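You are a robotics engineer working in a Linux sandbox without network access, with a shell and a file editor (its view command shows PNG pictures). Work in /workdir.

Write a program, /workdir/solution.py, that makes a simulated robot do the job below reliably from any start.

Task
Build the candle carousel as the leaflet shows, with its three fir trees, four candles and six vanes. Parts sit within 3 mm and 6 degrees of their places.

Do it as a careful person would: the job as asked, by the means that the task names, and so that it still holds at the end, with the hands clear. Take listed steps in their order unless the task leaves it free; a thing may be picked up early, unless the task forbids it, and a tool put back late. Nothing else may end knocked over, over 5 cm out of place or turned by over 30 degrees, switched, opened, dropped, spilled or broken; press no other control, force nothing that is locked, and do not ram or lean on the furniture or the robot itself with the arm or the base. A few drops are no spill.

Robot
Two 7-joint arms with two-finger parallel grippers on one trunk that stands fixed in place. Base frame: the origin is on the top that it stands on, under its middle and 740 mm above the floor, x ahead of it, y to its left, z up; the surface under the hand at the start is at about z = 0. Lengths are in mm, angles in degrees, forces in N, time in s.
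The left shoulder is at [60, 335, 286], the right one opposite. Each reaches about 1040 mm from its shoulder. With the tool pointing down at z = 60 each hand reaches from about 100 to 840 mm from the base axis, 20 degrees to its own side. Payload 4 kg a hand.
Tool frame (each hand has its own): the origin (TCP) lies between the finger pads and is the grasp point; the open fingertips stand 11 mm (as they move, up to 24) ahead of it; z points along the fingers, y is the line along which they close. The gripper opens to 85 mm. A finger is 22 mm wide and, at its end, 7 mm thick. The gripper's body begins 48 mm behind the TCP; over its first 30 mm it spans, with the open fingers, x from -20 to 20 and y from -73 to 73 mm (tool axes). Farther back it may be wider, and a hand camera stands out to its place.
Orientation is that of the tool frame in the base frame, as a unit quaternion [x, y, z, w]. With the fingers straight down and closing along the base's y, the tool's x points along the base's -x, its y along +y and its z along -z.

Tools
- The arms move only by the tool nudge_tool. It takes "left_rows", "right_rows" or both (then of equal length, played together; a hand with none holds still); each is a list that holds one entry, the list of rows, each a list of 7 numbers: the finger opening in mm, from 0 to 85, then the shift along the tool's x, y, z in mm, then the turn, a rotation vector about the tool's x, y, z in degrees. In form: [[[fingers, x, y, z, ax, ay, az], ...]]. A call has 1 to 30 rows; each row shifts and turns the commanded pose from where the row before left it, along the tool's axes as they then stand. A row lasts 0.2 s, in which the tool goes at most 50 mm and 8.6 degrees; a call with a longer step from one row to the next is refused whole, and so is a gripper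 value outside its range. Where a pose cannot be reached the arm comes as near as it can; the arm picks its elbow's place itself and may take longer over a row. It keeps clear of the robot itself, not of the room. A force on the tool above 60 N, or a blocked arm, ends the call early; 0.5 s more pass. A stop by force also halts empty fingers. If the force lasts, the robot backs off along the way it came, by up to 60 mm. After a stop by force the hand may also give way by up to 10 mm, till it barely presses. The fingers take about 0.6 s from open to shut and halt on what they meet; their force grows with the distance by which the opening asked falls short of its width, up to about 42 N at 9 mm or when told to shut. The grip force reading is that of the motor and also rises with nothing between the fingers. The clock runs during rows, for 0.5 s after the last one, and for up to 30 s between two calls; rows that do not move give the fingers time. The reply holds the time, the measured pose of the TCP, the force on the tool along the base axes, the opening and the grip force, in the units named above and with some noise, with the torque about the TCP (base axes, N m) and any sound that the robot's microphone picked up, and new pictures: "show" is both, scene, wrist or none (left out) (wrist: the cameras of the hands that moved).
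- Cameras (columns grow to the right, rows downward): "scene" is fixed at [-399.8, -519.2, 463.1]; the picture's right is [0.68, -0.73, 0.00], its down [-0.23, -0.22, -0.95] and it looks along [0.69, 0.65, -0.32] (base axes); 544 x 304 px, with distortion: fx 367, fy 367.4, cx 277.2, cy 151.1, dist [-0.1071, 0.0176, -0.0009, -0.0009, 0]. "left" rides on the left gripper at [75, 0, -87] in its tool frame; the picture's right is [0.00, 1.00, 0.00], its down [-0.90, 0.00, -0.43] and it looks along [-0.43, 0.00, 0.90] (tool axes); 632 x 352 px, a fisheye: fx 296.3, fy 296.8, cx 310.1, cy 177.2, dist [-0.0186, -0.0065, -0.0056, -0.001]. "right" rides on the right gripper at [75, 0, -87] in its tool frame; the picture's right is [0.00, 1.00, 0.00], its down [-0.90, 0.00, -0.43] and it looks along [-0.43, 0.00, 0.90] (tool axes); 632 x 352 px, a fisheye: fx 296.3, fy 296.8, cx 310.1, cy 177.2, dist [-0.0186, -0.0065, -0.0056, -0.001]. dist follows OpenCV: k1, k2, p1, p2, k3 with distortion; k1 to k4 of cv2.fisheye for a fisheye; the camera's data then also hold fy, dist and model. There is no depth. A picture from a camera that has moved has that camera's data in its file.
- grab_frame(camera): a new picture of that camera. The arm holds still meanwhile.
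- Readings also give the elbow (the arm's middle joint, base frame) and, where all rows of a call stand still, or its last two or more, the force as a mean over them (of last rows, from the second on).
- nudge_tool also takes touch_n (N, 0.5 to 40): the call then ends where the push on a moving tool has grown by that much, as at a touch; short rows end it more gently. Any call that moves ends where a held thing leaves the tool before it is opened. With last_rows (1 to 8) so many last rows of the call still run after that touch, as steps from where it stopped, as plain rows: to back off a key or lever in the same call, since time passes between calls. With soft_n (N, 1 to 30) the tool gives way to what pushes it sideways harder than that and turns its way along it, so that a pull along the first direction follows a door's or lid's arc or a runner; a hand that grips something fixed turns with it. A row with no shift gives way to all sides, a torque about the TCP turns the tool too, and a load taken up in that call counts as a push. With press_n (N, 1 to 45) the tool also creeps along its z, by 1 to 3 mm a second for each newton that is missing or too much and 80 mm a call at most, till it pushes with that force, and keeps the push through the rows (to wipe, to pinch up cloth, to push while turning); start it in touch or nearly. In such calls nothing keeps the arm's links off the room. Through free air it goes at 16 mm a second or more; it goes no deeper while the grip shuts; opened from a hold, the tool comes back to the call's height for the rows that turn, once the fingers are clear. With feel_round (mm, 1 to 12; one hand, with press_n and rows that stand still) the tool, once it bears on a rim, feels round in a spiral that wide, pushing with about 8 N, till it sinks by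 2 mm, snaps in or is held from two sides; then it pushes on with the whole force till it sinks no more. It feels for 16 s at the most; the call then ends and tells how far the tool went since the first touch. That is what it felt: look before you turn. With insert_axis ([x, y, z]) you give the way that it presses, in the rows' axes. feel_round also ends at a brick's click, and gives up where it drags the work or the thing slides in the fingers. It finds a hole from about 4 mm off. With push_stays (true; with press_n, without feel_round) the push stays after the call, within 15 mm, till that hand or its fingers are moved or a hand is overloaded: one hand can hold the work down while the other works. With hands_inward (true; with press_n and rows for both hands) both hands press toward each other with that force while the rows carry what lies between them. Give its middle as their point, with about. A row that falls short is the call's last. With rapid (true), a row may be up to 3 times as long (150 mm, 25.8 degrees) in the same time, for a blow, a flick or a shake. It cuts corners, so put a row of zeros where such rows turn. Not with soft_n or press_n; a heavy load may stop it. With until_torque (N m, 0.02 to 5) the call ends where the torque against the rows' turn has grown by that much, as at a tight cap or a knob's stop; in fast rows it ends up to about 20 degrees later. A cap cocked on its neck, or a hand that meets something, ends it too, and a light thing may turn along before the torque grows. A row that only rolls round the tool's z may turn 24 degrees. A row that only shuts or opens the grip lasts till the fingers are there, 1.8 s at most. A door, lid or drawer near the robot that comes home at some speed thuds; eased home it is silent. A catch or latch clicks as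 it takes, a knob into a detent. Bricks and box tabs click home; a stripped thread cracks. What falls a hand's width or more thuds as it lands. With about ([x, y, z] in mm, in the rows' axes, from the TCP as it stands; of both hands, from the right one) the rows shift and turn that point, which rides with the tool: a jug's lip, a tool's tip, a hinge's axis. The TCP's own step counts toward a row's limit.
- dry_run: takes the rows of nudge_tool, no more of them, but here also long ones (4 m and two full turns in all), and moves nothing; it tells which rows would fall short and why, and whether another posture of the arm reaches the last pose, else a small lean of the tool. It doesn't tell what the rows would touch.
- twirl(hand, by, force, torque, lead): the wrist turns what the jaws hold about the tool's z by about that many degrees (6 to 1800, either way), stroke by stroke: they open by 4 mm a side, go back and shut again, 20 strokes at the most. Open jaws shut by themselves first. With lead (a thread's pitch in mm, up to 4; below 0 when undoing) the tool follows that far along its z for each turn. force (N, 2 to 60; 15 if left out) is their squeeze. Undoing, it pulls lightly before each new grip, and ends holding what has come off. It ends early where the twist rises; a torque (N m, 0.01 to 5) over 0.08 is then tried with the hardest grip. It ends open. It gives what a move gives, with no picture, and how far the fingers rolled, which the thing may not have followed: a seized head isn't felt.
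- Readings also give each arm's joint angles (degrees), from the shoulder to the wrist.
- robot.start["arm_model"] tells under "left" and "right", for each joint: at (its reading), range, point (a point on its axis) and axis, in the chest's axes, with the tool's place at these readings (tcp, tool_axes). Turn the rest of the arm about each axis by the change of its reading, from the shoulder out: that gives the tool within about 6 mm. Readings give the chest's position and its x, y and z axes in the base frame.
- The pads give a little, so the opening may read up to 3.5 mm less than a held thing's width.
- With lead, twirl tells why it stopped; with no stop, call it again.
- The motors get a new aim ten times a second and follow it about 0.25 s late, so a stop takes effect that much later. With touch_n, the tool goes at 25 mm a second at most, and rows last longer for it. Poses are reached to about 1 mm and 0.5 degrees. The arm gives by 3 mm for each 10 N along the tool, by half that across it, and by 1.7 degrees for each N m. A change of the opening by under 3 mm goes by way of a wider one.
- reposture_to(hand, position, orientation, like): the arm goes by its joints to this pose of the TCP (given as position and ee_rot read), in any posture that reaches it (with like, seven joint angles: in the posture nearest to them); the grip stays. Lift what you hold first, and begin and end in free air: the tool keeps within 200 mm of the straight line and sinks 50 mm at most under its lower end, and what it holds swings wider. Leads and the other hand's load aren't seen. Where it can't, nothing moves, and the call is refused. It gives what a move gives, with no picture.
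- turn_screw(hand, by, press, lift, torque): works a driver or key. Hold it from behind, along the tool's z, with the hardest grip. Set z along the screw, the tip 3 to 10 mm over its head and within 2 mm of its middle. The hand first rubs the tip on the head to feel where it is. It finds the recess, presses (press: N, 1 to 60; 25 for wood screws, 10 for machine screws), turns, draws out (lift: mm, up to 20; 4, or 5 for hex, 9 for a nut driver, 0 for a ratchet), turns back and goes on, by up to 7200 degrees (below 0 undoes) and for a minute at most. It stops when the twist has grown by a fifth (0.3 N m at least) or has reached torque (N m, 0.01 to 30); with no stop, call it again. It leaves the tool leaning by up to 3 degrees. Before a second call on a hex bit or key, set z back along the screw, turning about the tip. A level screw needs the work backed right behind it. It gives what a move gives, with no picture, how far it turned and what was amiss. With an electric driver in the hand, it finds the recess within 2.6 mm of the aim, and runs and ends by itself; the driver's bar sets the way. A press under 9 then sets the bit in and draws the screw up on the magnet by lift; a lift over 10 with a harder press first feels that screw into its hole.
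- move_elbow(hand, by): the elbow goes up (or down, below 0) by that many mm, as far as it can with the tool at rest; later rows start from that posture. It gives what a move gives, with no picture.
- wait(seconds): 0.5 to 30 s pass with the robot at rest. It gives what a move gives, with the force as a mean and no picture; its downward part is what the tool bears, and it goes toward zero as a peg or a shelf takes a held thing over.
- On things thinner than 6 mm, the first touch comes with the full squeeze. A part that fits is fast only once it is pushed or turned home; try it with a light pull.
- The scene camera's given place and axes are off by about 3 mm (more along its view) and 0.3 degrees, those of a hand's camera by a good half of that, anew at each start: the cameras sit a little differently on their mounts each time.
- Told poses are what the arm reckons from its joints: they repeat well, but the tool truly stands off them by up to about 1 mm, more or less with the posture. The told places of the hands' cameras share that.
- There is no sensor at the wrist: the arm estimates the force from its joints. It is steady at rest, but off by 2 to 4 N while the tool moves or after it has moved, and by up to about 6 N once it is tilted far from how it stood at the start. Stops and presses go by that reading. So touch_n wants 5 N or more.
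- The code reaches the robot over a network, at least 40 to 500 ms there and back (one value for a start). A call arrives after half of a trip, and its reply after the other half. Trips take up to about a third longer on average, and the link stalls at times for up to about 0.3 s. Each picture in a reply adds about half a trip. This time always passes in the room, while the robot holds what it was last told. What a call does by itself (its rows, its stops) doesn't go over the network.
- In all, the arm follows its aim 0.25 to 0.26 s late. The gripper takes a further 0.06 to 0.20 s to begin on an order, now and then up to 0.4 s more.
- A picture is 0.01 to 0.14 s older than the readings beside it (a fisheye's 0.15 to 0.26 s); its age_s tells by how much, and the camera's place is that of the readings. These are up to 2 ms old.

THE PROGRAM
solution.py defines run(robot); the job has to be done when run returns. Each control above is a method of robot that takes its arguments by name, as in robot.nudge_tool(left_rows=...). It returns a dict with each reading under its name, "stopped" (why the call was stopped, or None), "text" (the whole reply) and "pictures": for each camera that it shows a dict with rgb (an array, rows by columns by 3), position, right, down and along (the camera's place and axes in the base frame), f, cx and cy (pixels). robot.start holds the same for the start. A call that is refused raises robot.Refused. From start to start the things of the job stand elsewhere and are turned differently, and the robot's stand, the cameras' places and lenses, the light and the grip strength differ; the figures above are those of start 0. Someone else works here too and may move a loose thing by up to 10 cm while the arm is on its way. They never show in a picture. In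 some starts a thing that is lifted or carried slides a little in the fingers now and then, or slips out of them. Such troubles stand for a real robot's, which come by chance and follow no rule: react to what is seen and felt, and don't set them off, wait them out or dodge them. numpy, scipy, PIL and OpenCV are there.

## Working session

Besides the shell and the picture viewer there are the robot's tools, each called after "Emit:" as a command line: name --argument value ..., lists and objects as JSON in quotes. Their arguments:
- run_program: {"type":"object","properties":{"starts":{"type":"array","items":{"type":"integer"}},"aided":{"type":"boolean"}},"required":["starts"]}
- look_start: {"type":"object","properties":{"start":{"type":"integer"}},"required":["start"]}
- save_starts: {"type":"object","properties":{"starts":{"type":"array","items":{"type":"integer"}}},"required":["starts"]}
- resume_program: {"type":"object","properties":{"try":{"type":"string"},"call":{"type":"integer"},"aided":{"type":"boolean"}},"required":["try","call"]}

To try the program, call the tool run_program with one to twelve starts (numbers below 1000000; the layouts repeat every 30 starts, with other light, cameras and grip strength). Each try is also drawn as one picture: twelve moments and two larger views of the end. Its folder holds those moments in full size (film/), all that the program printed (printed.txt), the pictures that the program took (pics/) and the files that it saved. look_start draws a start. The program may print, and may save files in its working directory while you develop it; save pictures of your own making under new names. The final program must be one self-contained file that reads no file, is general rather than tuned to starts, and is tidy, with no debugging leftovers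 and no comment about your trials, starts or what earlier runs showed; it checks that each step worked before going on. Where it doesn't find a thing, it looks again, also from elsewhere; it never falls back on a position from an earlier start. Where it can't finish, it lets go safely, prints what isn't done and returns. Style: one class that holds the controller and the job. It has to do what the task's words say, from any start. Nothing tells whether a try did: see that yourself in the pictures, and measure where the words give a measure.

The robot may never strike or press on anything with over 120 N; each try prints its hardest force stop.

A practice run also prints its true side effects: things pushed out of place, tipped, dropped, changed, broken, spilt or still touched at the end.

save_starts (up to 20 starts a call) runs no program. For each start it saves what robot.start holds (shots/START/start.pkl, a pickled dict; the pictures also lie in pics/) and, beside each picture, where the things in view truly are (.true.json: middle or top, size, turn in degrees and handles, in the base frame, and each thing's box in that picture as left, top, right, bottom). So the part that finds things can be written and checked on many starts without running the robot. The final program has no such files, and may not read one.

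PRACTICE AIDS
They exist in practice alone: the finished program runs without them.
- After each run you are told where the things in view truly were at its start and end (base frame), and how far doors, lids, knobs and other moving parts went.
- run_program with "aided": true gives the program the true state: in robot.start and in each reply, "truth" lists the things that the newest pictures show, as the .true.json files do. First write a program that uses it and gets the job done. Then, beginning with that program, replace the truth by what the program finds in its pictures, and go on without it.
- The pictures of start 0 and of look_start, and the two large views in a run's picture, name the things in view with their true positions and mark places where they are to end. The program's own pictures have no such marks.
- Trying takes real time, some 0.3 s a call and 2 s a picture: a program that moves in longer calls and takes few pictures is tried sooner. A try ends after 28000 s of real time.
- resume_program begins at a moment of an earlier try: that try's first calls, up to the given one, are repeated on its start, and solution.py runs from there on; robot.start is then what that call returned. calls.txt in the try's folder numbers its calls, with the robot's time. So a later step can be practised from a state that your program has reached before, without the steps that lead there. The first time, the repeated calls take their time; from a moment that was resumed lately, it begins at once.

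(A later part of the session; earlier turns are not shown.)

Emit:
run_program --starts '[4021,4053,4085,4116,4148,4179,4210,4244,4275,4306,4338,4370]'

```text
start 4021: the program ran to its end; ended at 1625 s after 832 calls; force stops 0; side effects: none; picture: runs/031_start4021/film.png
truly, at the start (base frame, mm): carousel base middle [379.0, 22.0, 112.0], turned -93.0 degrees; carousel turntable middle [439.0, -194.0, 17.0], turned -97.0 degrees; wooden fir tree middle [409.0, -330.0, 35.0], turned 135.0 degrees; wooden fir tree middle [488.0, -320.0, 35.0], turned -69.0 degrees; wooden fir tree middle [430.0, -414.0, 35.0], turned 109.0 degrees; brass candle socket middle [222.0, -387.0, 15.0], turned 166.0 degrees; small red candle middle [275.0, -166.0, 47.0], turned -86.0 degrees; brass candle socket middle [620.0, -201.0, 15.0], turned -57.0 degrees; small red candle middle [278.0, -216.0, 47.0], turned -86.0 degrees; brass candle socket middle [218.0, -12.0, 15.0], turned 1.0 degrees; small red candle middle [281.0, -266.0, 47.0], turned -86.0 degrees; brass candle socket middle [635.0, -300.0, 15.0], turned -172.0 degrees; small red candle middle [284.0, -316.0, 47.0], turned -86.0 degrees; turned column middle [465.0, 353.0, 55.0], turned 78.0 degrees; fan hub middle [472.0, 224.0, 21.0], turned 83.0 degrees; fan vane middle [181.0, 393.0, 11.0], turned 78.0 degrees
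truly, at the end (base frame, mm): carousel base middle [378.0, 22.0, 112.0], turned -93.0 degrees; carousel turntable middle [378.0, 22.0, 49.0], turned -3.0 degrees; wooden fir tree middle [421.0, 20.0, 71.0], turned 102.0 degrees; wooden fir tree middle [354.0, -14.0, 71.0], turned -66.0 degrees; wooden fir tree middle [358.0, 60.0, 71.0], turned -164.0 degrees; brass candle socket middle [316.0, 90.0, 31.0], turned -12.0 degrees; small red candle middle [440.0, -46.0, 63.0], turned -89.0 degrees; brass candle socket middle [310.0, -40.0, 31.0], turned 32.0 degrees; brass candle socket middle [440.0, -46.0, 31.0], turned -56.0 degrees; small red candle middle [315.0, 90.0, 63.0], turned -29.0 degrees; turned column middle [378.0, 22.0, 121.0], turned 15.0 degrees; fan hub middle [378.0, 22.0, 197.0], turned 63.0 degrees; fan vane middle [343.0, -47.0, 198.0], turned -117.0 degrees; fan vane middle [456.0, 25.0, 198.0], turned 3.0 degrees; fan vane middle [301.0, 19.0, 198.0], turned -177.0 degrees; fan vane middle [414.0, 90.0, 198.0], turned 63.0 degrees

start 4053: the program ran to its end; ended at 1292 s after 696 calls; force stops 0; side effects: none; picture: runs/031_start4053/film.png
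truly, at the start (base frame, mm): carousel base middle [385.0, 211.0, 112.0], turned -90.0 degrees; carousel turntable middle [443.0, -14.0, 17.0], turned -18.0 degrees; wooden fir tree middle [335.0, -124.0, 35.0], turned 89.0 degrees; wooden fir tree middle [708.0, -49.0, 35.0], turned -21.0 degrees; wooden fir tree middle [493.0, -172.0, 35.0], turned -53.0 degrees; brass candle socket middle [629.0, -65.0, 15.0], turned 23.0 degrees; small red candle middle [216.0, 8.0, 47.0], turned -98.0 degrees; brass candle socket middle [287.0, -15.0, 15.0], turned -159.0 degrees; small red candle middle [209.0, -42.0, 47.0], turned -98.0 degrees; brass candle socket middle [399.0, -186.0, 15.0], turned -85.0 degrees; small red candle middle [202.0, -91.0, 47.0], turned -98.0 degrees; brass candle socket middle [215.0, 162.0, 15.0], turned -50.0 degrees; small red candle middle [195.0, -141.0, 47.0], turned -98.0 degrees; turned column middle [645.0, 559.0, 55.0], turned 88.0 degrees; fan hub middle [504.0, 410.0, 21.0], turned -90.0 degrees; fan vane middle [317.0, 650.0, 11.0], turned 89.0 degrees
truly, at the end (base frame, mm): carousel base middle [385.0, 211.0, 112.0], turned -90.0 degrees; carousel turntable middle [385.0, 211.0, 49.0], turned 1.0 degrees; wooden fir tree middle [428.0, 211.0, 71.0], turned 27.0 degrees; wooden fir tree middle [363.0, 248.0, 71.0], turned -50.0 degrees; wooden fir tree middle [364.0, 173.0, 71.0], turned 126.0 degrees; brass candle socket middle [320.0, 276.0, 31.0], turned -95.0 degrees; small red candle middle [451.0, 146.0, 63.0], turned -70.0 degrees; small red candle middle [451.0, 277.0, 63.0], turned 21.0 degrees; brass candle socket middle [321.0, 145.0, 31.0], turned 63.0 degrees; small red candle middle [321.0, 145.0, 63.0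], turned -98.0 degrees; brass candle socket middle [451.0, 146.0, 31.0], turned -81.0 degrees; small red candle middle [321.0, 276.0, 63.0], turned -8.0 degrees; turned column middle [385.0, 211.0, 121.0], turned 88.0 degrees; fan hub middle [385.0, 211.0, 197.0], turned -90.0 degrees; fan vane middle [385.0, 288.0, 198.0], turned 90.0 degrees; fan vane middle [318.0, 250.0, 198.0], turned 150.0 degrees

start 4085: the program ran to its end; ended at 1401 s after 707 calls; force stops 0; side effects: none; picture: runs/031_start4085/film.png
truly, at the start (base frame, mm): carousel base middle [394.0, 353.0, 112.0], turned -96.0 degrees; carousel turntable middle [631.0, 18.0, 17.0], turned -154.0 degrees; wooden fir tree middle [347.0, 135.0, 35.0], turned -42.0 degrees; wooden fir tree middle [448.0, 2.0, 35.0], turned -97.0 degrees; wooden fir tree middle [119.0, 43.0, 35.0], turned 88.0 degrees; brass candle socket middle [288.0, -32.0, 15.0], turned 63.0 degrees; small red candle middle [212.0, 256.0, 47.0], turned -116.0 degrees; brass candle socket middle [325.0, 69.0, 15.0], turned -153.0 degrees; small red candle middle [190.0, 211.0, 47.0], turned -116.0 degrees; brass candle socket middle [276.0, 185.0, 15.0], turned -7.0 degrees; small red candle middle [168.0, 166.0, 47.0], turned -116.0 degrees; brass candle socket middle [478.0, -89.0, 15.0], turned 72.0 degrees; small red candle middle [147.0, 121.0, 47.0], turned -116.0 degrees; turned column middle [157.0, 746.0, 55.0], turned 73.0 degrees; fan hub middle [504.0, 560.0, 21.0], turned -90.0 degrees; fan vane middle [189.0, 404.0, 11.0], turned 49.0 degrees
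truly, at the end (base frame, mm): carousel base middle [394.0, 353.0, 112.0], turned -96.0 degrees; carousel turntable middle [394.0, 353.0, 49.0], turned -37.0 degrees; wooden fir tree middle [399.0, 396.0, 71.0], turned 101.0 degrees; wooden fir tree middle [354.0, 336.0, 71.0], turned 76.0 degrees; wooden fir tree middle [429.0, 327.0, 71.0], turned 82.0 degrees; brass candle socket middle [337.0, 426.0, 31.0], turned -87.0 degrees; small red candle middle [322.0, 295.0, 63.0], turned 178.0 degrees; brass candle socket middle [466.0, 410.0, 31.0], turned -43.0 degrees; small red candle middle [467.0, 410.0, 63.0], turned -92.0 degrees; brass candle socket middle [452.0, 281.0, 31.0], turned 105.0 degrees; small red candle middle [452.0, 281.0, 63.0], turned -92.0 degrees; brass candle socket middle [322.0, 295.0, 31.0], turned -151.0 degrees; small red candle middle [337.0, 426.0, 63.0], turned 58.0 degrees; turned column middle [394.0, 353.0, 121.0], turned 77.0 degrees; fan hub middle [394.0, 353.0, 197.0], turned -97.0 degrees; fan vane middle [322.0, 323.0, 198.0], turned -157.0 degrees

start 4116: the program ran to its end; ended at 1295 s after 675 calls; force stops 0; side effects: none; picture: runs/031_start4116/film.png
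truly, at the start (base frame, mm): carousel base middle [384.0, 243.0, 112.0], turned -86.0 degrees; carousel turntable middle [455.0, 27.0, 17.0], turned -87.0 degrees; wooden fir tree middle [194.0, -85.0, 35.0], turned -66.0 degrees; wooden fir tree middle [569.0, -29.0, 35.0], turned -154.0 degrees; wooden fir tree middle [459.0, -201.0, 35.0], turned 71.0 degrees; brass candle socket middle [151.0, 65.0, 15.0], turned 134.0 degrees; small red candle middle [283.0, 55.0, 47.0], turned -94.0 degrees; brass candle socket middle [516.0, -111.0, 15.0], turned 136.0 degrees; small red candle middle [279.0, 5.0, 47.0], turned -94.0 degrees; brass candle socket middle [387.0, -80.0, 15.0], turned -153.0 degrees; small red candle middle [275.0, -45.0, 47.0], turned -94.0 degrees; brass candle socket middle [91.0, -2.0, 15.0], turned 6.0 degrees; small red candle middle [271.0, -95.0, 47.0], turned -94.0 degrees; turned column middle [344.0, 641.0, 55.0], turned -12.0 degrees; fan hub middle [500.0, 571.0, 21.0], turned 72.0 degrees; fan vane middle [185.0, 700.0, 11.0], turned 56.0 degrees
truly, at the end (base frame, mm): carousel base middle [384.0, 243.0, 112.0], turned -86.0 degrees; carousel turntable middle [384.0, 243.0, 49.0], turned -57.0 degrees; wooden fir tree middle [407.0, 207.0, 71.0], turned 59.0 degrees; wooden fir tree middle [341.0, 241.0, 71.0], turned 164.0 degrees; brass candle socket middle [453.0, 182.0, 31.0], turned 130.0 degrees; brass candle socket middle [314.0, 304.0, 31.0], turned 10.0 degrees; small red candle middle [453.0, 182.0, 63.0], turned -91.0 degrees; brass candle socket middle [322.0, 174.0, 31.0], turned -117.0 degrees; small red candle middle [445.0, 312.0, 63.0], turned -90.0 degrees; brass candle socket middle [445.0, 312.0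, 31.0], turned 71.0 degrees; small red candle middle [314.0, 304.0, 63.0], turned -1.0 degrees; turned column middle [384.0, 243.0, 121.0], turned -69.0 degrees; fan hub middle [384.0, 242.0, 197.0], turned 5.0 degrees; fan vane middle [461.0, 249.0, 198.0], turned 5.0 degrees; fan vane middle [428.0, 179.0, 198.0], turned -55.0 degrees; fan vane middle [351.0, 172.0, 198.0], turned -115.0 degrees

start 4148: the program ran to its end; ended at 1443 s after 762 calls; force stops 0; side effects: none; picture: runs/031_start4148/film.png
truly, at the start (base frame, mm): carousel base middle [376.0, -47.0, 112.0], turned -97.0 degrees; carousel turntable middle [427.0, -307.0, 17.0], turned 86.0 degrees; wooden fir tree middle [362.0, -488.0, 35.0], turned 41.0 degrees; wooden fir tree middle [617.0, -385.0, 35.0], turned 49.0 degrees; wooden fir tree middle [629.0, -452.0, 35.0], turned -171.0 degrees; brass candle socket middle [178.0, -175.0, 15.0], turned -73.0 degrees; small red candle middle [267.0, -270.0, 47.0], turned -85.0 degrees; brass candle socket middle [584.0, -323.0, 15.0], turned 126.0 degrees; small red candle middle [271.0, -320.0, 47.0], turned -85.0 degrees; brass candle socket middle [223.0, -487.0, 15.0], turned 118.0 degrees; small red candle middle [275.0, -370.0, 47.0], turned -85.0 degrees; brass candle socket middle [445.0, -424.0, 15.0], turned 72.0 degrees; small red candle middle [279.0, -419.0, 47.0], turned -85.0 degrees; turned column middle [659.0, 280.0, 55.0], turned 47.0 degrees; fan hub middle [494.0, 190.0, 21.0], turned -97.0 degrees; fan vane middle [172.0, 280.0, 11.0], turned -135.0 degrees
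truly, at the end (base frame, mm): carousel base middle [376.0, -47.0, 112.0], turned -97.0 degrees; carousel turntable middle [376.0, -47.0, 49.0], turned 142.0 degrees; wooden fir tree middle [416.0, -31.0, 71.0], turned 34.0 degrees; wooden fir tree middle [342.0, -20.0, 71.0], turned 119.0 degrees; brass candle socket middle [450.0, 10.0, 31.0], turned -15.0 degrees; small red candle middle [433.0, -120.0, 63.0], turned -153.0 degrees; brass candle socket middle [304.0, -103.0, 31.0], turned -120.0 degrees; small red candle middle [304.0, -103.0, 63.0], turned -92.0 degrees; small red candle middle [450.0, 9.0, 63.0], turned -92.0 degrees; brass candle socket middle [320.0, 27.0, 31.0], turned -135.0 degrees; small red candle middle [320.0, 27.0, 63.0], turned 57.0 degrees; fan hub middle [377.0, -47.0, 197.0], turned -98.0 degrees; fan vane middle [387.0, 30.0, 198.0], turned 82.0 degrees; fan vane middle [365.0, -123.0, 198.0], turned -98.0 degrees; fan vane middle [438.0, -95.0, 198.0], turned -38.0 degrees; fan vane middle [316.0, 1.0, 198.0], turned 142.0 degrees

start 4179: the program ran to its end; ended at 1462 s after 729 calls; force stops 0; side effects: none; picture: runs/031_start4179/film.png
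truly, at the start (base frame, mm): carousel base middle [279.0, 105.0, 112.0], turned 88.0 degrees; carousel turntable middle [469.0, -130.0, 17.0], turned -90.0 degrees; wooden fir tree middle [457.0, 81.0, 35.0], turned 176.0 degrees; wooden fir tree middle [356.0, -372.0, 35.0], turned 4.0 degrees; wooden fir tree middle [237.0, -95.0, 35.0], turned -2.0 degrees; brass candle socket middle [441.0, 211.0, 15.0], turned 90.0 degrees; small red candle middle [311.0, -58.0, 47.0], turned -97.0 degrees; brass candle socket middle [368.0, -112.0, 15.0], turned 85.0 degrees; small red candle middle [305.0, -107.0, 47.0], turned -97.0 degrees; brass candle socket middle [410.0, -306.0, 15.0], turned -35.0 degrees; small red candle middle [299.0, -157.0, 47.0], turned -97.0 degrees; brass candle socket middle [606.0, -192.0, 15.0], turned -90.0 degrees; small red candle middle [294.0, -207.0, 47.0], turned -97.0 degrees; turned column middle [596.0, 447.0, 55.0], turned 28.0 degrees; fan hub middle [474.0, 379.0, 21.0], turned -9.0 degrees; fan vane middle [231.0, 450.0, 11.0], turned 180.0 degrees
truly, at the end (base frame, mm): carousel base middle [279.0, 105.0, 112.0], turned 88.0 degrees; carousel turntable middle [278.0, 104.0, 49.0], turned 89.0 degrees; wooden fir tree middle [240.0, 83.0, 71.0], turned 85.0 degrees; wooden fir tree middle [279.0, 148.0, 71.0], turned 152.0 degrees; wooden fir tree middle [316.0, 82.0, 71.0], turned -33.0 degrees; brass candle socket middle [212.0, 42.0, 31.0], turned -145.0 degrees; small red candle middle [343.0, 39.0, 63.0], turned -98.0 degrees; brass candle socket middle [342.0, 38.0, 31.0], turned 5.0 degrees; small red candle middle [212.0, 42.0, 63.0], turned -98.0 degrees; brass candle socket middle [346.0, 168.0, 31.0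], turned 16.0 degrees; small red candle middle [347.0, 168.0, 63.0], turned -8.0 degrees; brass candle socket middle [216.0, 172.0, 31.0], turned 98.0 degrees; turned column middle [279.0, 104.0, 121.0], turned -55.0 degrees; fan hub middle [279.0, 104.0, 197.0], turned -85.0 degrees; fan vane middle [349.0, 72.0, 198.0], turned -25.0 degrees; fan vane middle [272.0, 182.0, 198.0], turned 95.0 degrees

start 4210: the program ran to its end; ended at 1334 s after 705 calls; force stops 0; side effects: carousel vane holder was pushed out of place; picture: runs/031_start4210/film.png
truly, at the start (base frame, mm): carousel base middle [391.0, -46.0, 112.0], turned -84.0 degrees; carousel turntable middle [453.0, -333.0, 17.0], turned -100.0 degrees; wooden fir tree middle [596.0, -368.0, 35.0], turned 99.0 degrees; wooden fir tree middle [327.0, -470.0, 35.0], turned -153.0 degrees; wooden fir tree middle [595.0, -306.0, 35.0], turned 37.0 degrees; brass candle socket middle [224.0, -216.0, 15.0], turned 62.0 degrees; small red candle middle [319.0, -217.0, 47.0], turned -95.0 degrees; brass candle socket middle [681.0, -328.0, 15.0], turned 33.0 degrees; small red candle middle [315.0, -267.0, 47.0], turned -95.0 degrees; brass candle socket middle [641.0, -496.0, 15.0], turned 139.0 degrees; small red candle middle [311.0, -317.0, 47.0], turned -95.0 degrees; brass candle socket middle [420.0, -473.0, 15.0], turned 67.0 degrees; small red candle middle [307.0, -366.0, 47.0], turned -95.0 degrees; turned column middle [513.0, 292.0, 55.0], turned 80.0 degrees; fan hub middle [494.0, 176.0, 21.0], turned -85.0 degrees; fan vane middle [460.0, 302.0, 11.0], turned 74.0 degrees
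truly, at the end (base frame, mm): carousel base middle [390.0, -46.0, 112.0], turned -84.0 degrees; carousel turntable middle [389.0, -46.0, 49.0], turned -25.0 degrees; wooden fir tree middle [354.0, -72.0, 71.0], turned 165.0 degrees; wooden fir tree middle [429.0, -64.0, 71.0], turned -179.0 degrees; wooden fir tree middle [385.0, -3.0, 71.0], turned -138.0 degrees; brass candle socket middle [448.0, 26.0, 31.0], turned 132.0 degrees; small red candle middle [317.0, 12.0, 63.0], turned -58.0 degrees; brass candle socket middle [332.0, -117.0, 31.0], turned 46.0 degrees; small red candle middle [461.0, -103.0, 63.0], turned -89.0 degrees; brass candle socket middle [317.0, 12.0, 31.0], turned 23.0 degrees; small red candle middle [448.0, 27.0, 63.0], turned -88.0 degrees; brass candle socket middle [461.0, -103.0, 31.0], turned 44.0 degrees; small red candle middle [332.0, -117.0, 63.0], turned -28.0 degrees; turned column middle [390.0, -46.0, 121.0], turned 59.0 degrees; fan hub middle [390.0, -46.0, 197.0], turned -106.0 degrees; fan vane middle [315.0, -65.0, 198.0], turned -166.0 degrees

start 4244: the program ran to its end; ended at 1368 s after 740 calls; force stops 0; side effects: none; picture: runs/031_start4244/film.png
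truly, at the start (base frame, mm): carousel base middle [404.0, 36.0, 112.0], turned 3.0 degrees; carousel turntable middle [469.0, -180.0, 17.0], turned -90.0 degrees; wooden fir tree middle [287.0, -382.0, 35.0], turned -162.0 degrees; wooden fir tree middle [584.0, -254.0, 35.0], turned 12.0 degrees; wooden fir tree middle [319.0, -139.0, 35.0], turned -97.0 degrees; brass candle socket middle [342.0, -274.0, 15.0], turned -34.0 degrees; small red candle middle [237.0, -101.0, 47.0], turned -94.0 degrees; brass candle socket middle [251.0, 31.0, 15.0], turned -161.0 degrees; small red candle middle [233.0, -151.0, 47.0], turned -94.0 degrees; brass candle socket middle [373.0, -422.0, 15.0], turned 5.0 degrees; small red candle middle [230.0, -201.0, 47.0], turned -94.0 degrees; brass candle socket middle [420.0, -302.0, 15.0], turned 51.0 degrees; small red candle middle [226.0, -251.0, 47.0], turned -94.0 degrees; turned column middle [386.0, 199.0, 55.0], turned -163.0 degrees; fan hub middle [659.0, 327.0, 21.0], turned -83.0 degrees; fan vane middle [274.0, 405.0, 29.0], turned 87.0 degrees
truly, at the end (base frame, mm): carousel base middle [404.0, 36.0, 112.0], turned 3.0 degrees; carousel turntable middle [405.0, 36.0, 49.0], turned -27.0 degrees; wooden fir tree middle [369.0, 13.0, 71.0], turned 50.0 degrees; wooden fir tree middle [403.0, 79.0, 71.0], turned -44.0 degrees; wooden fir tree middle [443.0, 16.0, 71.0], turned 175.0 degrees; brass candle socket middle [472.0, -27.0, 31.0], turned -60.0 degrees; brass candle socket middle [467.0, 103.0, 31.0], turned -126.0 degrees; small red candle middle [472.0, -27.0, 63.0], turned -121.0 degrees; brass candle socket middle [342.0, -32.0, 31.0], turned 128.0 degrees; brass candle socket middle [337.0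, 98.0, 31.0], turned 123.0 degrees; small red candle middle [337.0, 98.0, 63.0], turned -32.0 degrees; turned column middle [405.0, 36.0, 121.0], turned 170.0 degrees; fan hub middle [405.0, 36.0, 197.0], turned -113.0 degrees; fan vane middle [482.0, 45.0, 198.0], turned 7.0 degrees; fan vane middle [435.0, 107.0, 198.0], turned 67.0 degrees; fan vane middle [358.0, 98.0, 198.0], turned 127.0 degrees

start 4275: the program ran to its end; ended at 1344 s after 638 calls; force stops 0; side effects: none; picture: runs/031_start4275/film.png
truly, at the start (base frame, mm): carousel base middle [373.0, 46.0, 112.0], turned -96.0 degrees; carousel turntable middle [444.0, -188.0, 17.0], turned -92.0 degrees; wooden fir tree middle [494.0, -402.0, 35.0], turned -91.0 degrees; wooden fir tree middle [325.0, -275.0, 35.0], turned -41.0 degrees; wooden fir tree middle [317.0, -375.0, 35.0], turned 175.0 degrees; brass candle socket middle [408.0, -309.0, 15.0], turned 41.0 degrees; small red candle middle [259.0, -126.0, 47.0], turned -90.0 degrees; brass candle socket middle [329.0, -149.0, 15.0], turned 141.0 degrees; small red candle middle [258.0, -176.0, 47.0], turned -90.0 degrees; brass candle socket middle [424.0, -394.0, 15.0], turned 160.0 degrees; small red candle middle [258.0, -226.0, 47.0], turned -90.0 degrees; brass candle socket middle [142.0, -15.0, 15.0], turned -66.0 degrees; small red candle middle [257.0, -276.0, 47.0], turned -90.0 degrees; turned column middle [314.0, 233.0, 55.0], turned 148.0 degrees; fan hub middle [544.0, 331.0, 21.0], turned 172.0 degrees; fan vane middle [167.0, 479.0, 11.0], turned 161.0 degrees
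truly, at the end (base frame, mm): carousel base middle [371.0, 46.0, 112.0], turned -96.0 degrees; carousel turntable middle [371.0, 47.0, 49.0], turned -37.0 degrees; wooden fir tree middle [377.0, 90.0, 71.0], turned -98.0 degrees; wooden fir tree middle [331.0, 30.0, 71.0], turned 19.0 degrees; brass candle socket middle [300.0, -11.0, 31.0], turned -52.0 degrees; small red candle middle [300.0, -11.0, 63.0], turned -96.0 degrees; small red candle middle [430.0, -24.0, 63.0], turned -96.0 degrees; brass candle socket middle [313.0, 118.0, 31.0], turned -178.0 degrees; small red candle middle [443.0, 105.0, 63.0], turned -6.0 degrees; brass candle socket middle [430.0, -24.0, 31.0], turned -164.0 degrees; small red candle middle [313.0, 118.0, 63.0], turned 24.0 degrees; turned column middle [372.0, 47.0, 121.0], turned 111.0 degrees; fan hub middle [372.0, 46.0, 197.0], turned 112.0 degrees; fan vane middle [324.0, -15.0, 198.0], turned -128.0 degrees; fan vane middle [295.0, 57.0, 198.0], turned 172.0 degrees; fan vane middle [448.0, 35.0, 198.0], turned -8.0 degrees

start 4306: the program ran to its end; ended at 1663 s after 757 calls; force stops 0; side effects: none; picture: runs/031_start4306/film.png
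truly, at the start (base frame, mm): carousel base middle [250.0, 251.0, 112.0], turned 86.0 degrees; carousel turntable middle [434.0, 31.0, 17.0], turned -112.0 degrees; wooden fir tree middle [501.0, -212.0, 35.0], turned -116.0 degrees; wooden fir tree middle [586.0, -34.0, 35.0], turned -17.0 degrees; wooden fir tree middle [614.0, -120.0, 35.0], turned -48.0 degrees; brass candle socket middle [423.0, 214.0, 15.0], turned 179.0 degrees; small red candle middle [292.0, 30.0, 47.0], turned -82.0 degrees; brass candle socket middle [90.0, 164.0, 15.0], turned -110.0 degrees; small red candle middle [298.0, -20.0, 47.0], turned -82.0 degrees; brass candle socket middle [126.0, -49.0, 15.0], turned -107.0 degrees; small red candle middle [305.0, -69.0, 47.0], turned -82.0 degrees; brass candle socket middle [417.0, -82.0, 15.0], turned -82.0 degrees; small red candle middle [312.0, -119.0, 47.0], turned -82.0 degrees; turned column middle [480.0, 608.0, 55.0], turned -103.0 degrees; fan hub middle [558.0, 601.0, 21.0], turned -5.0 degrees; fan vane middle [596.0, 508.0, 11.0], turned -20.0 degrees
truly, at the end (base frame, mm): carousel base middle [250.0, 251.0, 112.0], turned 86.0 degrees; carousel turntable middle [249.0, 252.0, 49.0], turned -94.0 degrees; wooden fir tree middle [288.0, 271.0, 71.0], turned -150.0 degrees; wooden fir tree middle [247.0, 208.0, 71.0], turned 39.0 degrees; wooden fir tree middle [214.0, 276.0, 71.0], turned -140.0 degrees; brass candle socket middle [180.0, 191.0, 31.0], turned -12.0 degrees; small red candle middle [310.0, 181.0, 63.0], turned -57.0 degrees; brass candle socket middle [310.0, 181.0, 31.0], turned -117.0 degrees; small red candle middle [320.0, 311.0, 63.0], turned 34.0 degrees; brass candle socket middle [320.0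, 311.0, 31.0], turned 8.0 degrees; small red candle middle [179.0, 191.0, 63.0], turned 34.0 degrees; brass candle socket middle [190.0, 322.0, 31.0], turned -57.0 degrees; small red candle middle [190.0, 322.0, 63.0], turned -56.0 degrees; turned column middle [250.0, 251.0, 121.0], turned 165.0 degrees; fan hub middle [250.0, 251.0, 197.0], turned -94.0 degrees; fan vane middle [315.0, 209.0, 198.0], turned -34.0 degrees

start 4338: the program ran to its end; ended at 1159 s after 656 calls; force stops 0; side effects: none; picture: runs/031_start4338/film.png
truly, at the start (base frame, mm): carousel base middle [386.0, 436.0, 112.0], turned -88.0 degrees; carousel turntable middle [465.0, 130.0, 17.0], turned 2.0 degrees; wooden fir tree middle [140.0, 49.0, 35.0], turned 163.0 degrees; wooden fir tree middle [578.0, 127.0, 35.0], turned 63.0 degrees; wooden fir tree middle [81.0, 192.0, 35.0], turned 120.0 degrees; brass candle socket middle [292.0, 47.0, 15.0], turned -23.0 degrees; small red candle middle [251.0, 266.0, 47.0], turned -91.0 degrees; brass candle socket middle [477.0, 241.0, 15.0], turned 83.0 degrees; small red candle middle [249.0, 216.0, 47.0], turned -91.0 degrees; brass candle socket middle [124.0, 266.0, 15.0], turned 180.0 degrees; small red candle middle [248.0, 166.0, 47.0], turned -91.0 degrees; brass candle socket middle [534.0, 5.0, 15.0], turned -162.0 degrees; small red candle middle [247.0, 116.0, 47.0], turned -91.0 degrees; turned column middle [495.0, 816.0, 55.0], turned 158.0 degrees; fan hub middle [495.0, 656.0, 21.0], turned -91.0 degrees; fan vane middle [82.0, 623.0, 11.0], turned -124.0 degrees
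truly, at the end (base frame, mm): carousel base middle [386.0, 436.0, 112.0], turned -88.0 degrees; carousel turntable middle [386.0, 436.0, 49.0], turned 32.0 degrees; wooden fir tree middle [423.0, 458.0, 71.0], turned -135.0 degrees; wooden fir tree middle [349.0, 456.0, 71.0], turned -85.0 degrees; wooden fir tree middle [388.0, 393.0, 71.0], turned 92.0 degrees; brass candle socket middle [449.0, 503.0, 31.0], turned 97.0 degrees; small red candle middle [450.0, 503.0, 63.0], turned -29.0 degrees; brass candle socket middle [319.0, 499.0, 31.0], turned 178.0 degrees; small red candle middle [454.0, 372.0, 63.0], turned -59.0 degrees; brass candle socket middle [454.0, 373.0, 31.0], turned -169.0 degrees; small red candle middle [323.0, 368.0, 63.0], turned -89.0 degrees; brass candle socket middle [323.0, 368.0, 31.0], turned 21.0 degrees; small red candle middle [319.0, 498.0, 63.0], turned -56.0 degrees; turned column middle [386.0, 436.0, 121.0], turned 100.0 degrees; fan hub middle [387.0, 436.0, 197.0], turned -87.0 degrees; fan vane middle [391.0, 359.0, 198.0], turned -87.0 degrees

start 4370: the program ran to its end; ended at 1328 s after 721 calls; force stops 0; side effects: carousel vane holder was pushed out of place; picture: runs/031_start4370/film.png
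truly, at the start (base frame, mm): carousel base middle [402.0, 358.0, 112.0], turned -83.0 degrees; carousel turntable middle [429.0, 145.0, 17.0], turned 87.0 degrees; wooden fir tree middle [332.0, 72.0, 35.0], turned -175.0 degrees; wooden fir tree middle [556.0, 48.0, 35.0], turned -126.0 degrees; wooden fir tree middle [263.0, -95.0, 35.0], turned 101.0 degrees; brass candle socket middle [429.0, 30.0, 15.0], turned 147.0 degrees; small red candle middle [256.0, 177.0, 47.0], turned -91.0 degrees; brass candle socket middle [163.0, -19.0, 15.0], turned 63.0 degrees; small red candle middle [255.0, 127.0, 47.0], turned -91.0 degrees; brass candle socket middle [154.0, 60.0, 15.0], turned -94.0 degrees; small red candle middle [254.0, 77.0, 47.0], turned -91.0 degrees; brass candle socket middle [506.0, -81.0, 15.0], turned 179.0 degrees; small red candle middle [253.0, 27.0, 47.0], turned -91.0 degrees; turned column middle [525.0, 728.0, 55.0], turned 113.0 degrees; fan hub middle [614.0, 702.0, 21.0], turned -21.0 degrees; fan vane middle [150.0, 472.0, 11.0], turned 14.0 degrees
truly, at the end (base frame, mm): carousel base middle [402.0, 358.0, 112.0], turned -83.0 degrees; carousel turntable middle [402.0, 357.0, 49.0], turned 126.0 degrees; wooden fir tree middle [446.0, 362.0, 71.0], turned -168.0 degrees; wooden fir tree middle [385.0, 317.0, 71.0], turned 31.0 degrees; wooden fir tree middle [377.0, 393.0, 71.0], turned -131.0 degrees; brass candle socket middle [346.0, 285.0, 31.0], turned 57.0 degrees; small red candle middle [460.0, 431.0, 63.0], turned -83.0 degrees; brass candle socket middle [475.0, 302.0, 31.0], turned -1.0 degrees; small red candle middle [474.0, 302.0, 63.0], turned -84.0 degrees; brass candle socket middle [460.0, 431.0, 31.0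], turned -59.0 degrees; small red candle middle [329.0, 415.0, 63.0], turned -23.0 degrees; brass candle socket middle [330.0, 415.0, 31.0], turned 88.0 degrees; small red candle middle [346.0, 285.0, 63.0], turned -113.0 degrees; turned column middle [403.0, 358.0, 121.0], turned 60.0 degrees; fan hub middle [403.0, 358.0, 197.0], turned -84.0 degrees; fan vane middle [332.0, 390.0, 198.0], turned 156.0 degrees
```

```bash
cd /workdir; for s in 4210 4370; do echo == $s; grep "found vane" runs/031_start$s/log.txt; sed -n '/PUT hub/,$p' runs/031_start$s/log.txt | grep -v '^  c' | grep 'PICK\|rack\|!!\|SEEK\|DRAW' | cut -c1-150; done; grep -v '^030:[0-9]* [0-9.,]* [0-9.]* [0-9.]*$' /tmp/cast.txt | cut -c1-200 | grep 'MISS\|NEW\|==\|None'; awk 'NF==4 && ($3-$4>6 || $4-$3>6)' /tmp/cast.txt
```

```text
== 4210
 found vane rack 0.74 [338.5 234.3   2.9] [-179.8    0.     0. ]
 found vane 0.91 [338.1 257.4  15.2] [90.  3.  0.]
 found vane 0.86 [384.6 146.1   7. ] [-177.8   -5.1  -82. ]
 found vane 0.82 [146.7 214.8   6.3] [160.1  -5.1 -82. ]
 found vane 0.82 [201.6  -1.    5.4] [-124.5   -5.1  -82. ]
 found vane 0.76 [114.7 104.5   4.8] [-55.2  -5.1 -82. ]
 found vane 0.74 [461.5 249.7   4.8] [ 73.6  -5.1 -82. ]
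PICK vane [201.6  -1.    5.4] right grip 70 [206.2 -26.9  30.4] [ 55.5   5.1 172. ] cost 1.8 cpu 2.6
PICK vane [114.7 104.5   4.8] right grip 94 [144.7 102.4  30. ] [ 124.8    5.1 -174. ] cost 2.4 cpu 1.6
PICK vane [146.7 214.8   6.3] right grip 71 [123.3 203.8  32.5] [-22.9  24.9 171.2] cost 3.1 cpu 1.7
PICK vane [384.6 146.1   7. ] left grip 70 [366.5 126.9  32.1] [  2.2   5.1 172. ] cost 1.5 cpu 1.8
!! nopick vane [338.1 257.4  15.2] [90.  3.  0.]
PICK vane [461.5 249.7   4.8] left grip 260 [463.8 247.2  28.3] [ -15.6    8.  -174.9] cost 3.8 cpu 1.5
!! nopick vane [338.1 257.4  15.2] [90.  3.  0.]
!! SHOVE vane [338.1 257.4  15.2] [90.  3.  0.] True cpu 8
SEEK vane [338.1 257.4  15.2] [90.  3.  0.]
 rack 0.03 [-13.7   0.5  -0.3]
 locate vane rack merit 0.76 [309.1 250.9   0.2] [-144.    0.   -0.] d [-29.4  16.5  -2.7] [-0.  -0.  35.8]
SEEK got 0.83 [295.3 269.8  15.5] [128.3   3.   -0. ]  cpu 19
PICK vane [295.3 269.8  15.5] right grip 0 [286.5 281.   56.8] [ -51.7   -3.  -180. ] cost 5.7 cpu 0.2
DRAW
 rack 0.59 [0.2 1.3 0.7]
 rack 0.52 [-0.3 -0.6  0.2]
 rack 0.67 [-0.5 -0.5  0.1]
!! inspected: least 0.54 candle, highest 2.5 socket vanes [183.3 183.8 183.  184.2 183.7 183.3]
!! The carousel is built.
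== 4370
 found vane rack 0.71 [342.1 671.4  -0.5] [1.1 0.  0. ]
 found vane 0.78 [204.9 709.1   3.6] [-164.    -5.1  -82. ]
 found vane 0.73 [431.7 532.6   4.2] [  7.2  -5.1 -82. ]
 found vane 0.71 [106.2 441.9   5.2] [ 14.   -5.1 -82. ]
 found vane 0.68 [387.9 837.6   3.4] [-49.7  -5.1 -82. ]
 found vane 0.67 [222.1 375.4   4.7] [-95.6  -5.1 -82. ]
 found vane 0.58 [320.1 646.2   4.4] [-88.6  -5.1 -82. ]
PICK vane [222.1 375.4   4.7] left grip 73 [239.2 361.2  29.4] [ 78.2  40.7 169.5] cost 2.6 cpu 1.2
PICK vane [106.2 441.9   5.2] left grip 79 [126.2 465.9  31. ] [  19.5   30.5 -170.7] cost 2.2 cpu 0.8
PICK vane [431.7 532.6   4.2] left grip 76 [448.1 553.3  29.2] [   7.2   -5.1 -172. ] cost 2.0 cpu 1.1
!! nopick vane [320.1 646.2   4.4] [-88.6  -5.1 -82. ]
PICK vane [204.9 709.1   3.6] left grip 70 [191.9 686.2  28.7] [ 16.    5.1 172. ] cost 2.2 cpu 1.0
!! nopick vane [320.1 646.2   4.4] [-88.6  -5.1 -82. ]
PICK vane [387.9 837.6   3.4] left grip 79 [418.2 830.3  29.3] [ -44.3   30.5 -170.7] cost 2.2 cpu 0.8
!! nopick vane [320.1 646.2   4.4] [-88.6  -5.1 -82. ]
!! SHOVE vane [320.1 646.2   4.4] [-88.6  -5.1 -82. ] True cpu 2
SEEK vane [320.1 646.2   4.4] [-88.6  -5.1 -82. ]
 rack 0.03 [ 3.8 -0.7 -0.1]
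 locate vane rack merit 0.63 [298.  656.9  -0.4] [-36.4  -0.    0. ] d [-44.1 -14.5   0.2] [ -0.   -0.  -37.5]
SEEK got 0.73 [284.7 638.4  16.1] [-131.6    3.     0. ]  cpu 21
PICK vane [284.7 638.4  16.1] left grip 0 [275.2 627.8  57.4] [ 48.4  -3.  180. ] cost 1.9 cpu 0.1
DRAW
 rack 0.56 [0.3 1.8 0.6]
 rack 0.48 [ 0.2 -0.3 -0. ]
 rack 0.59 [ 0.4 -0.5 -0.1]
!! inspected: least 0.42 tree, highest 1.3 socket vanes [181.4 182.  182.7 182.  183.1 182.4]
!! The carousel is built.
== 1.35,1,0.82
030:3000 NEW socket [ 369. -193.   -1.] 0.63 23s
== 0.65,1,1.25
030:3000 NEW socket [ 369. -193.   -1.] 0.62 24s
== 0.55,0.55,0.55
030:3000 MISS socket (old 3) 24s
== 1.35,1.35,1.35
030:3000 MISS socket (old 3) 21s
== 0.9,1.1,0.9
030:3000 MISS socket (old 3) 24s
```

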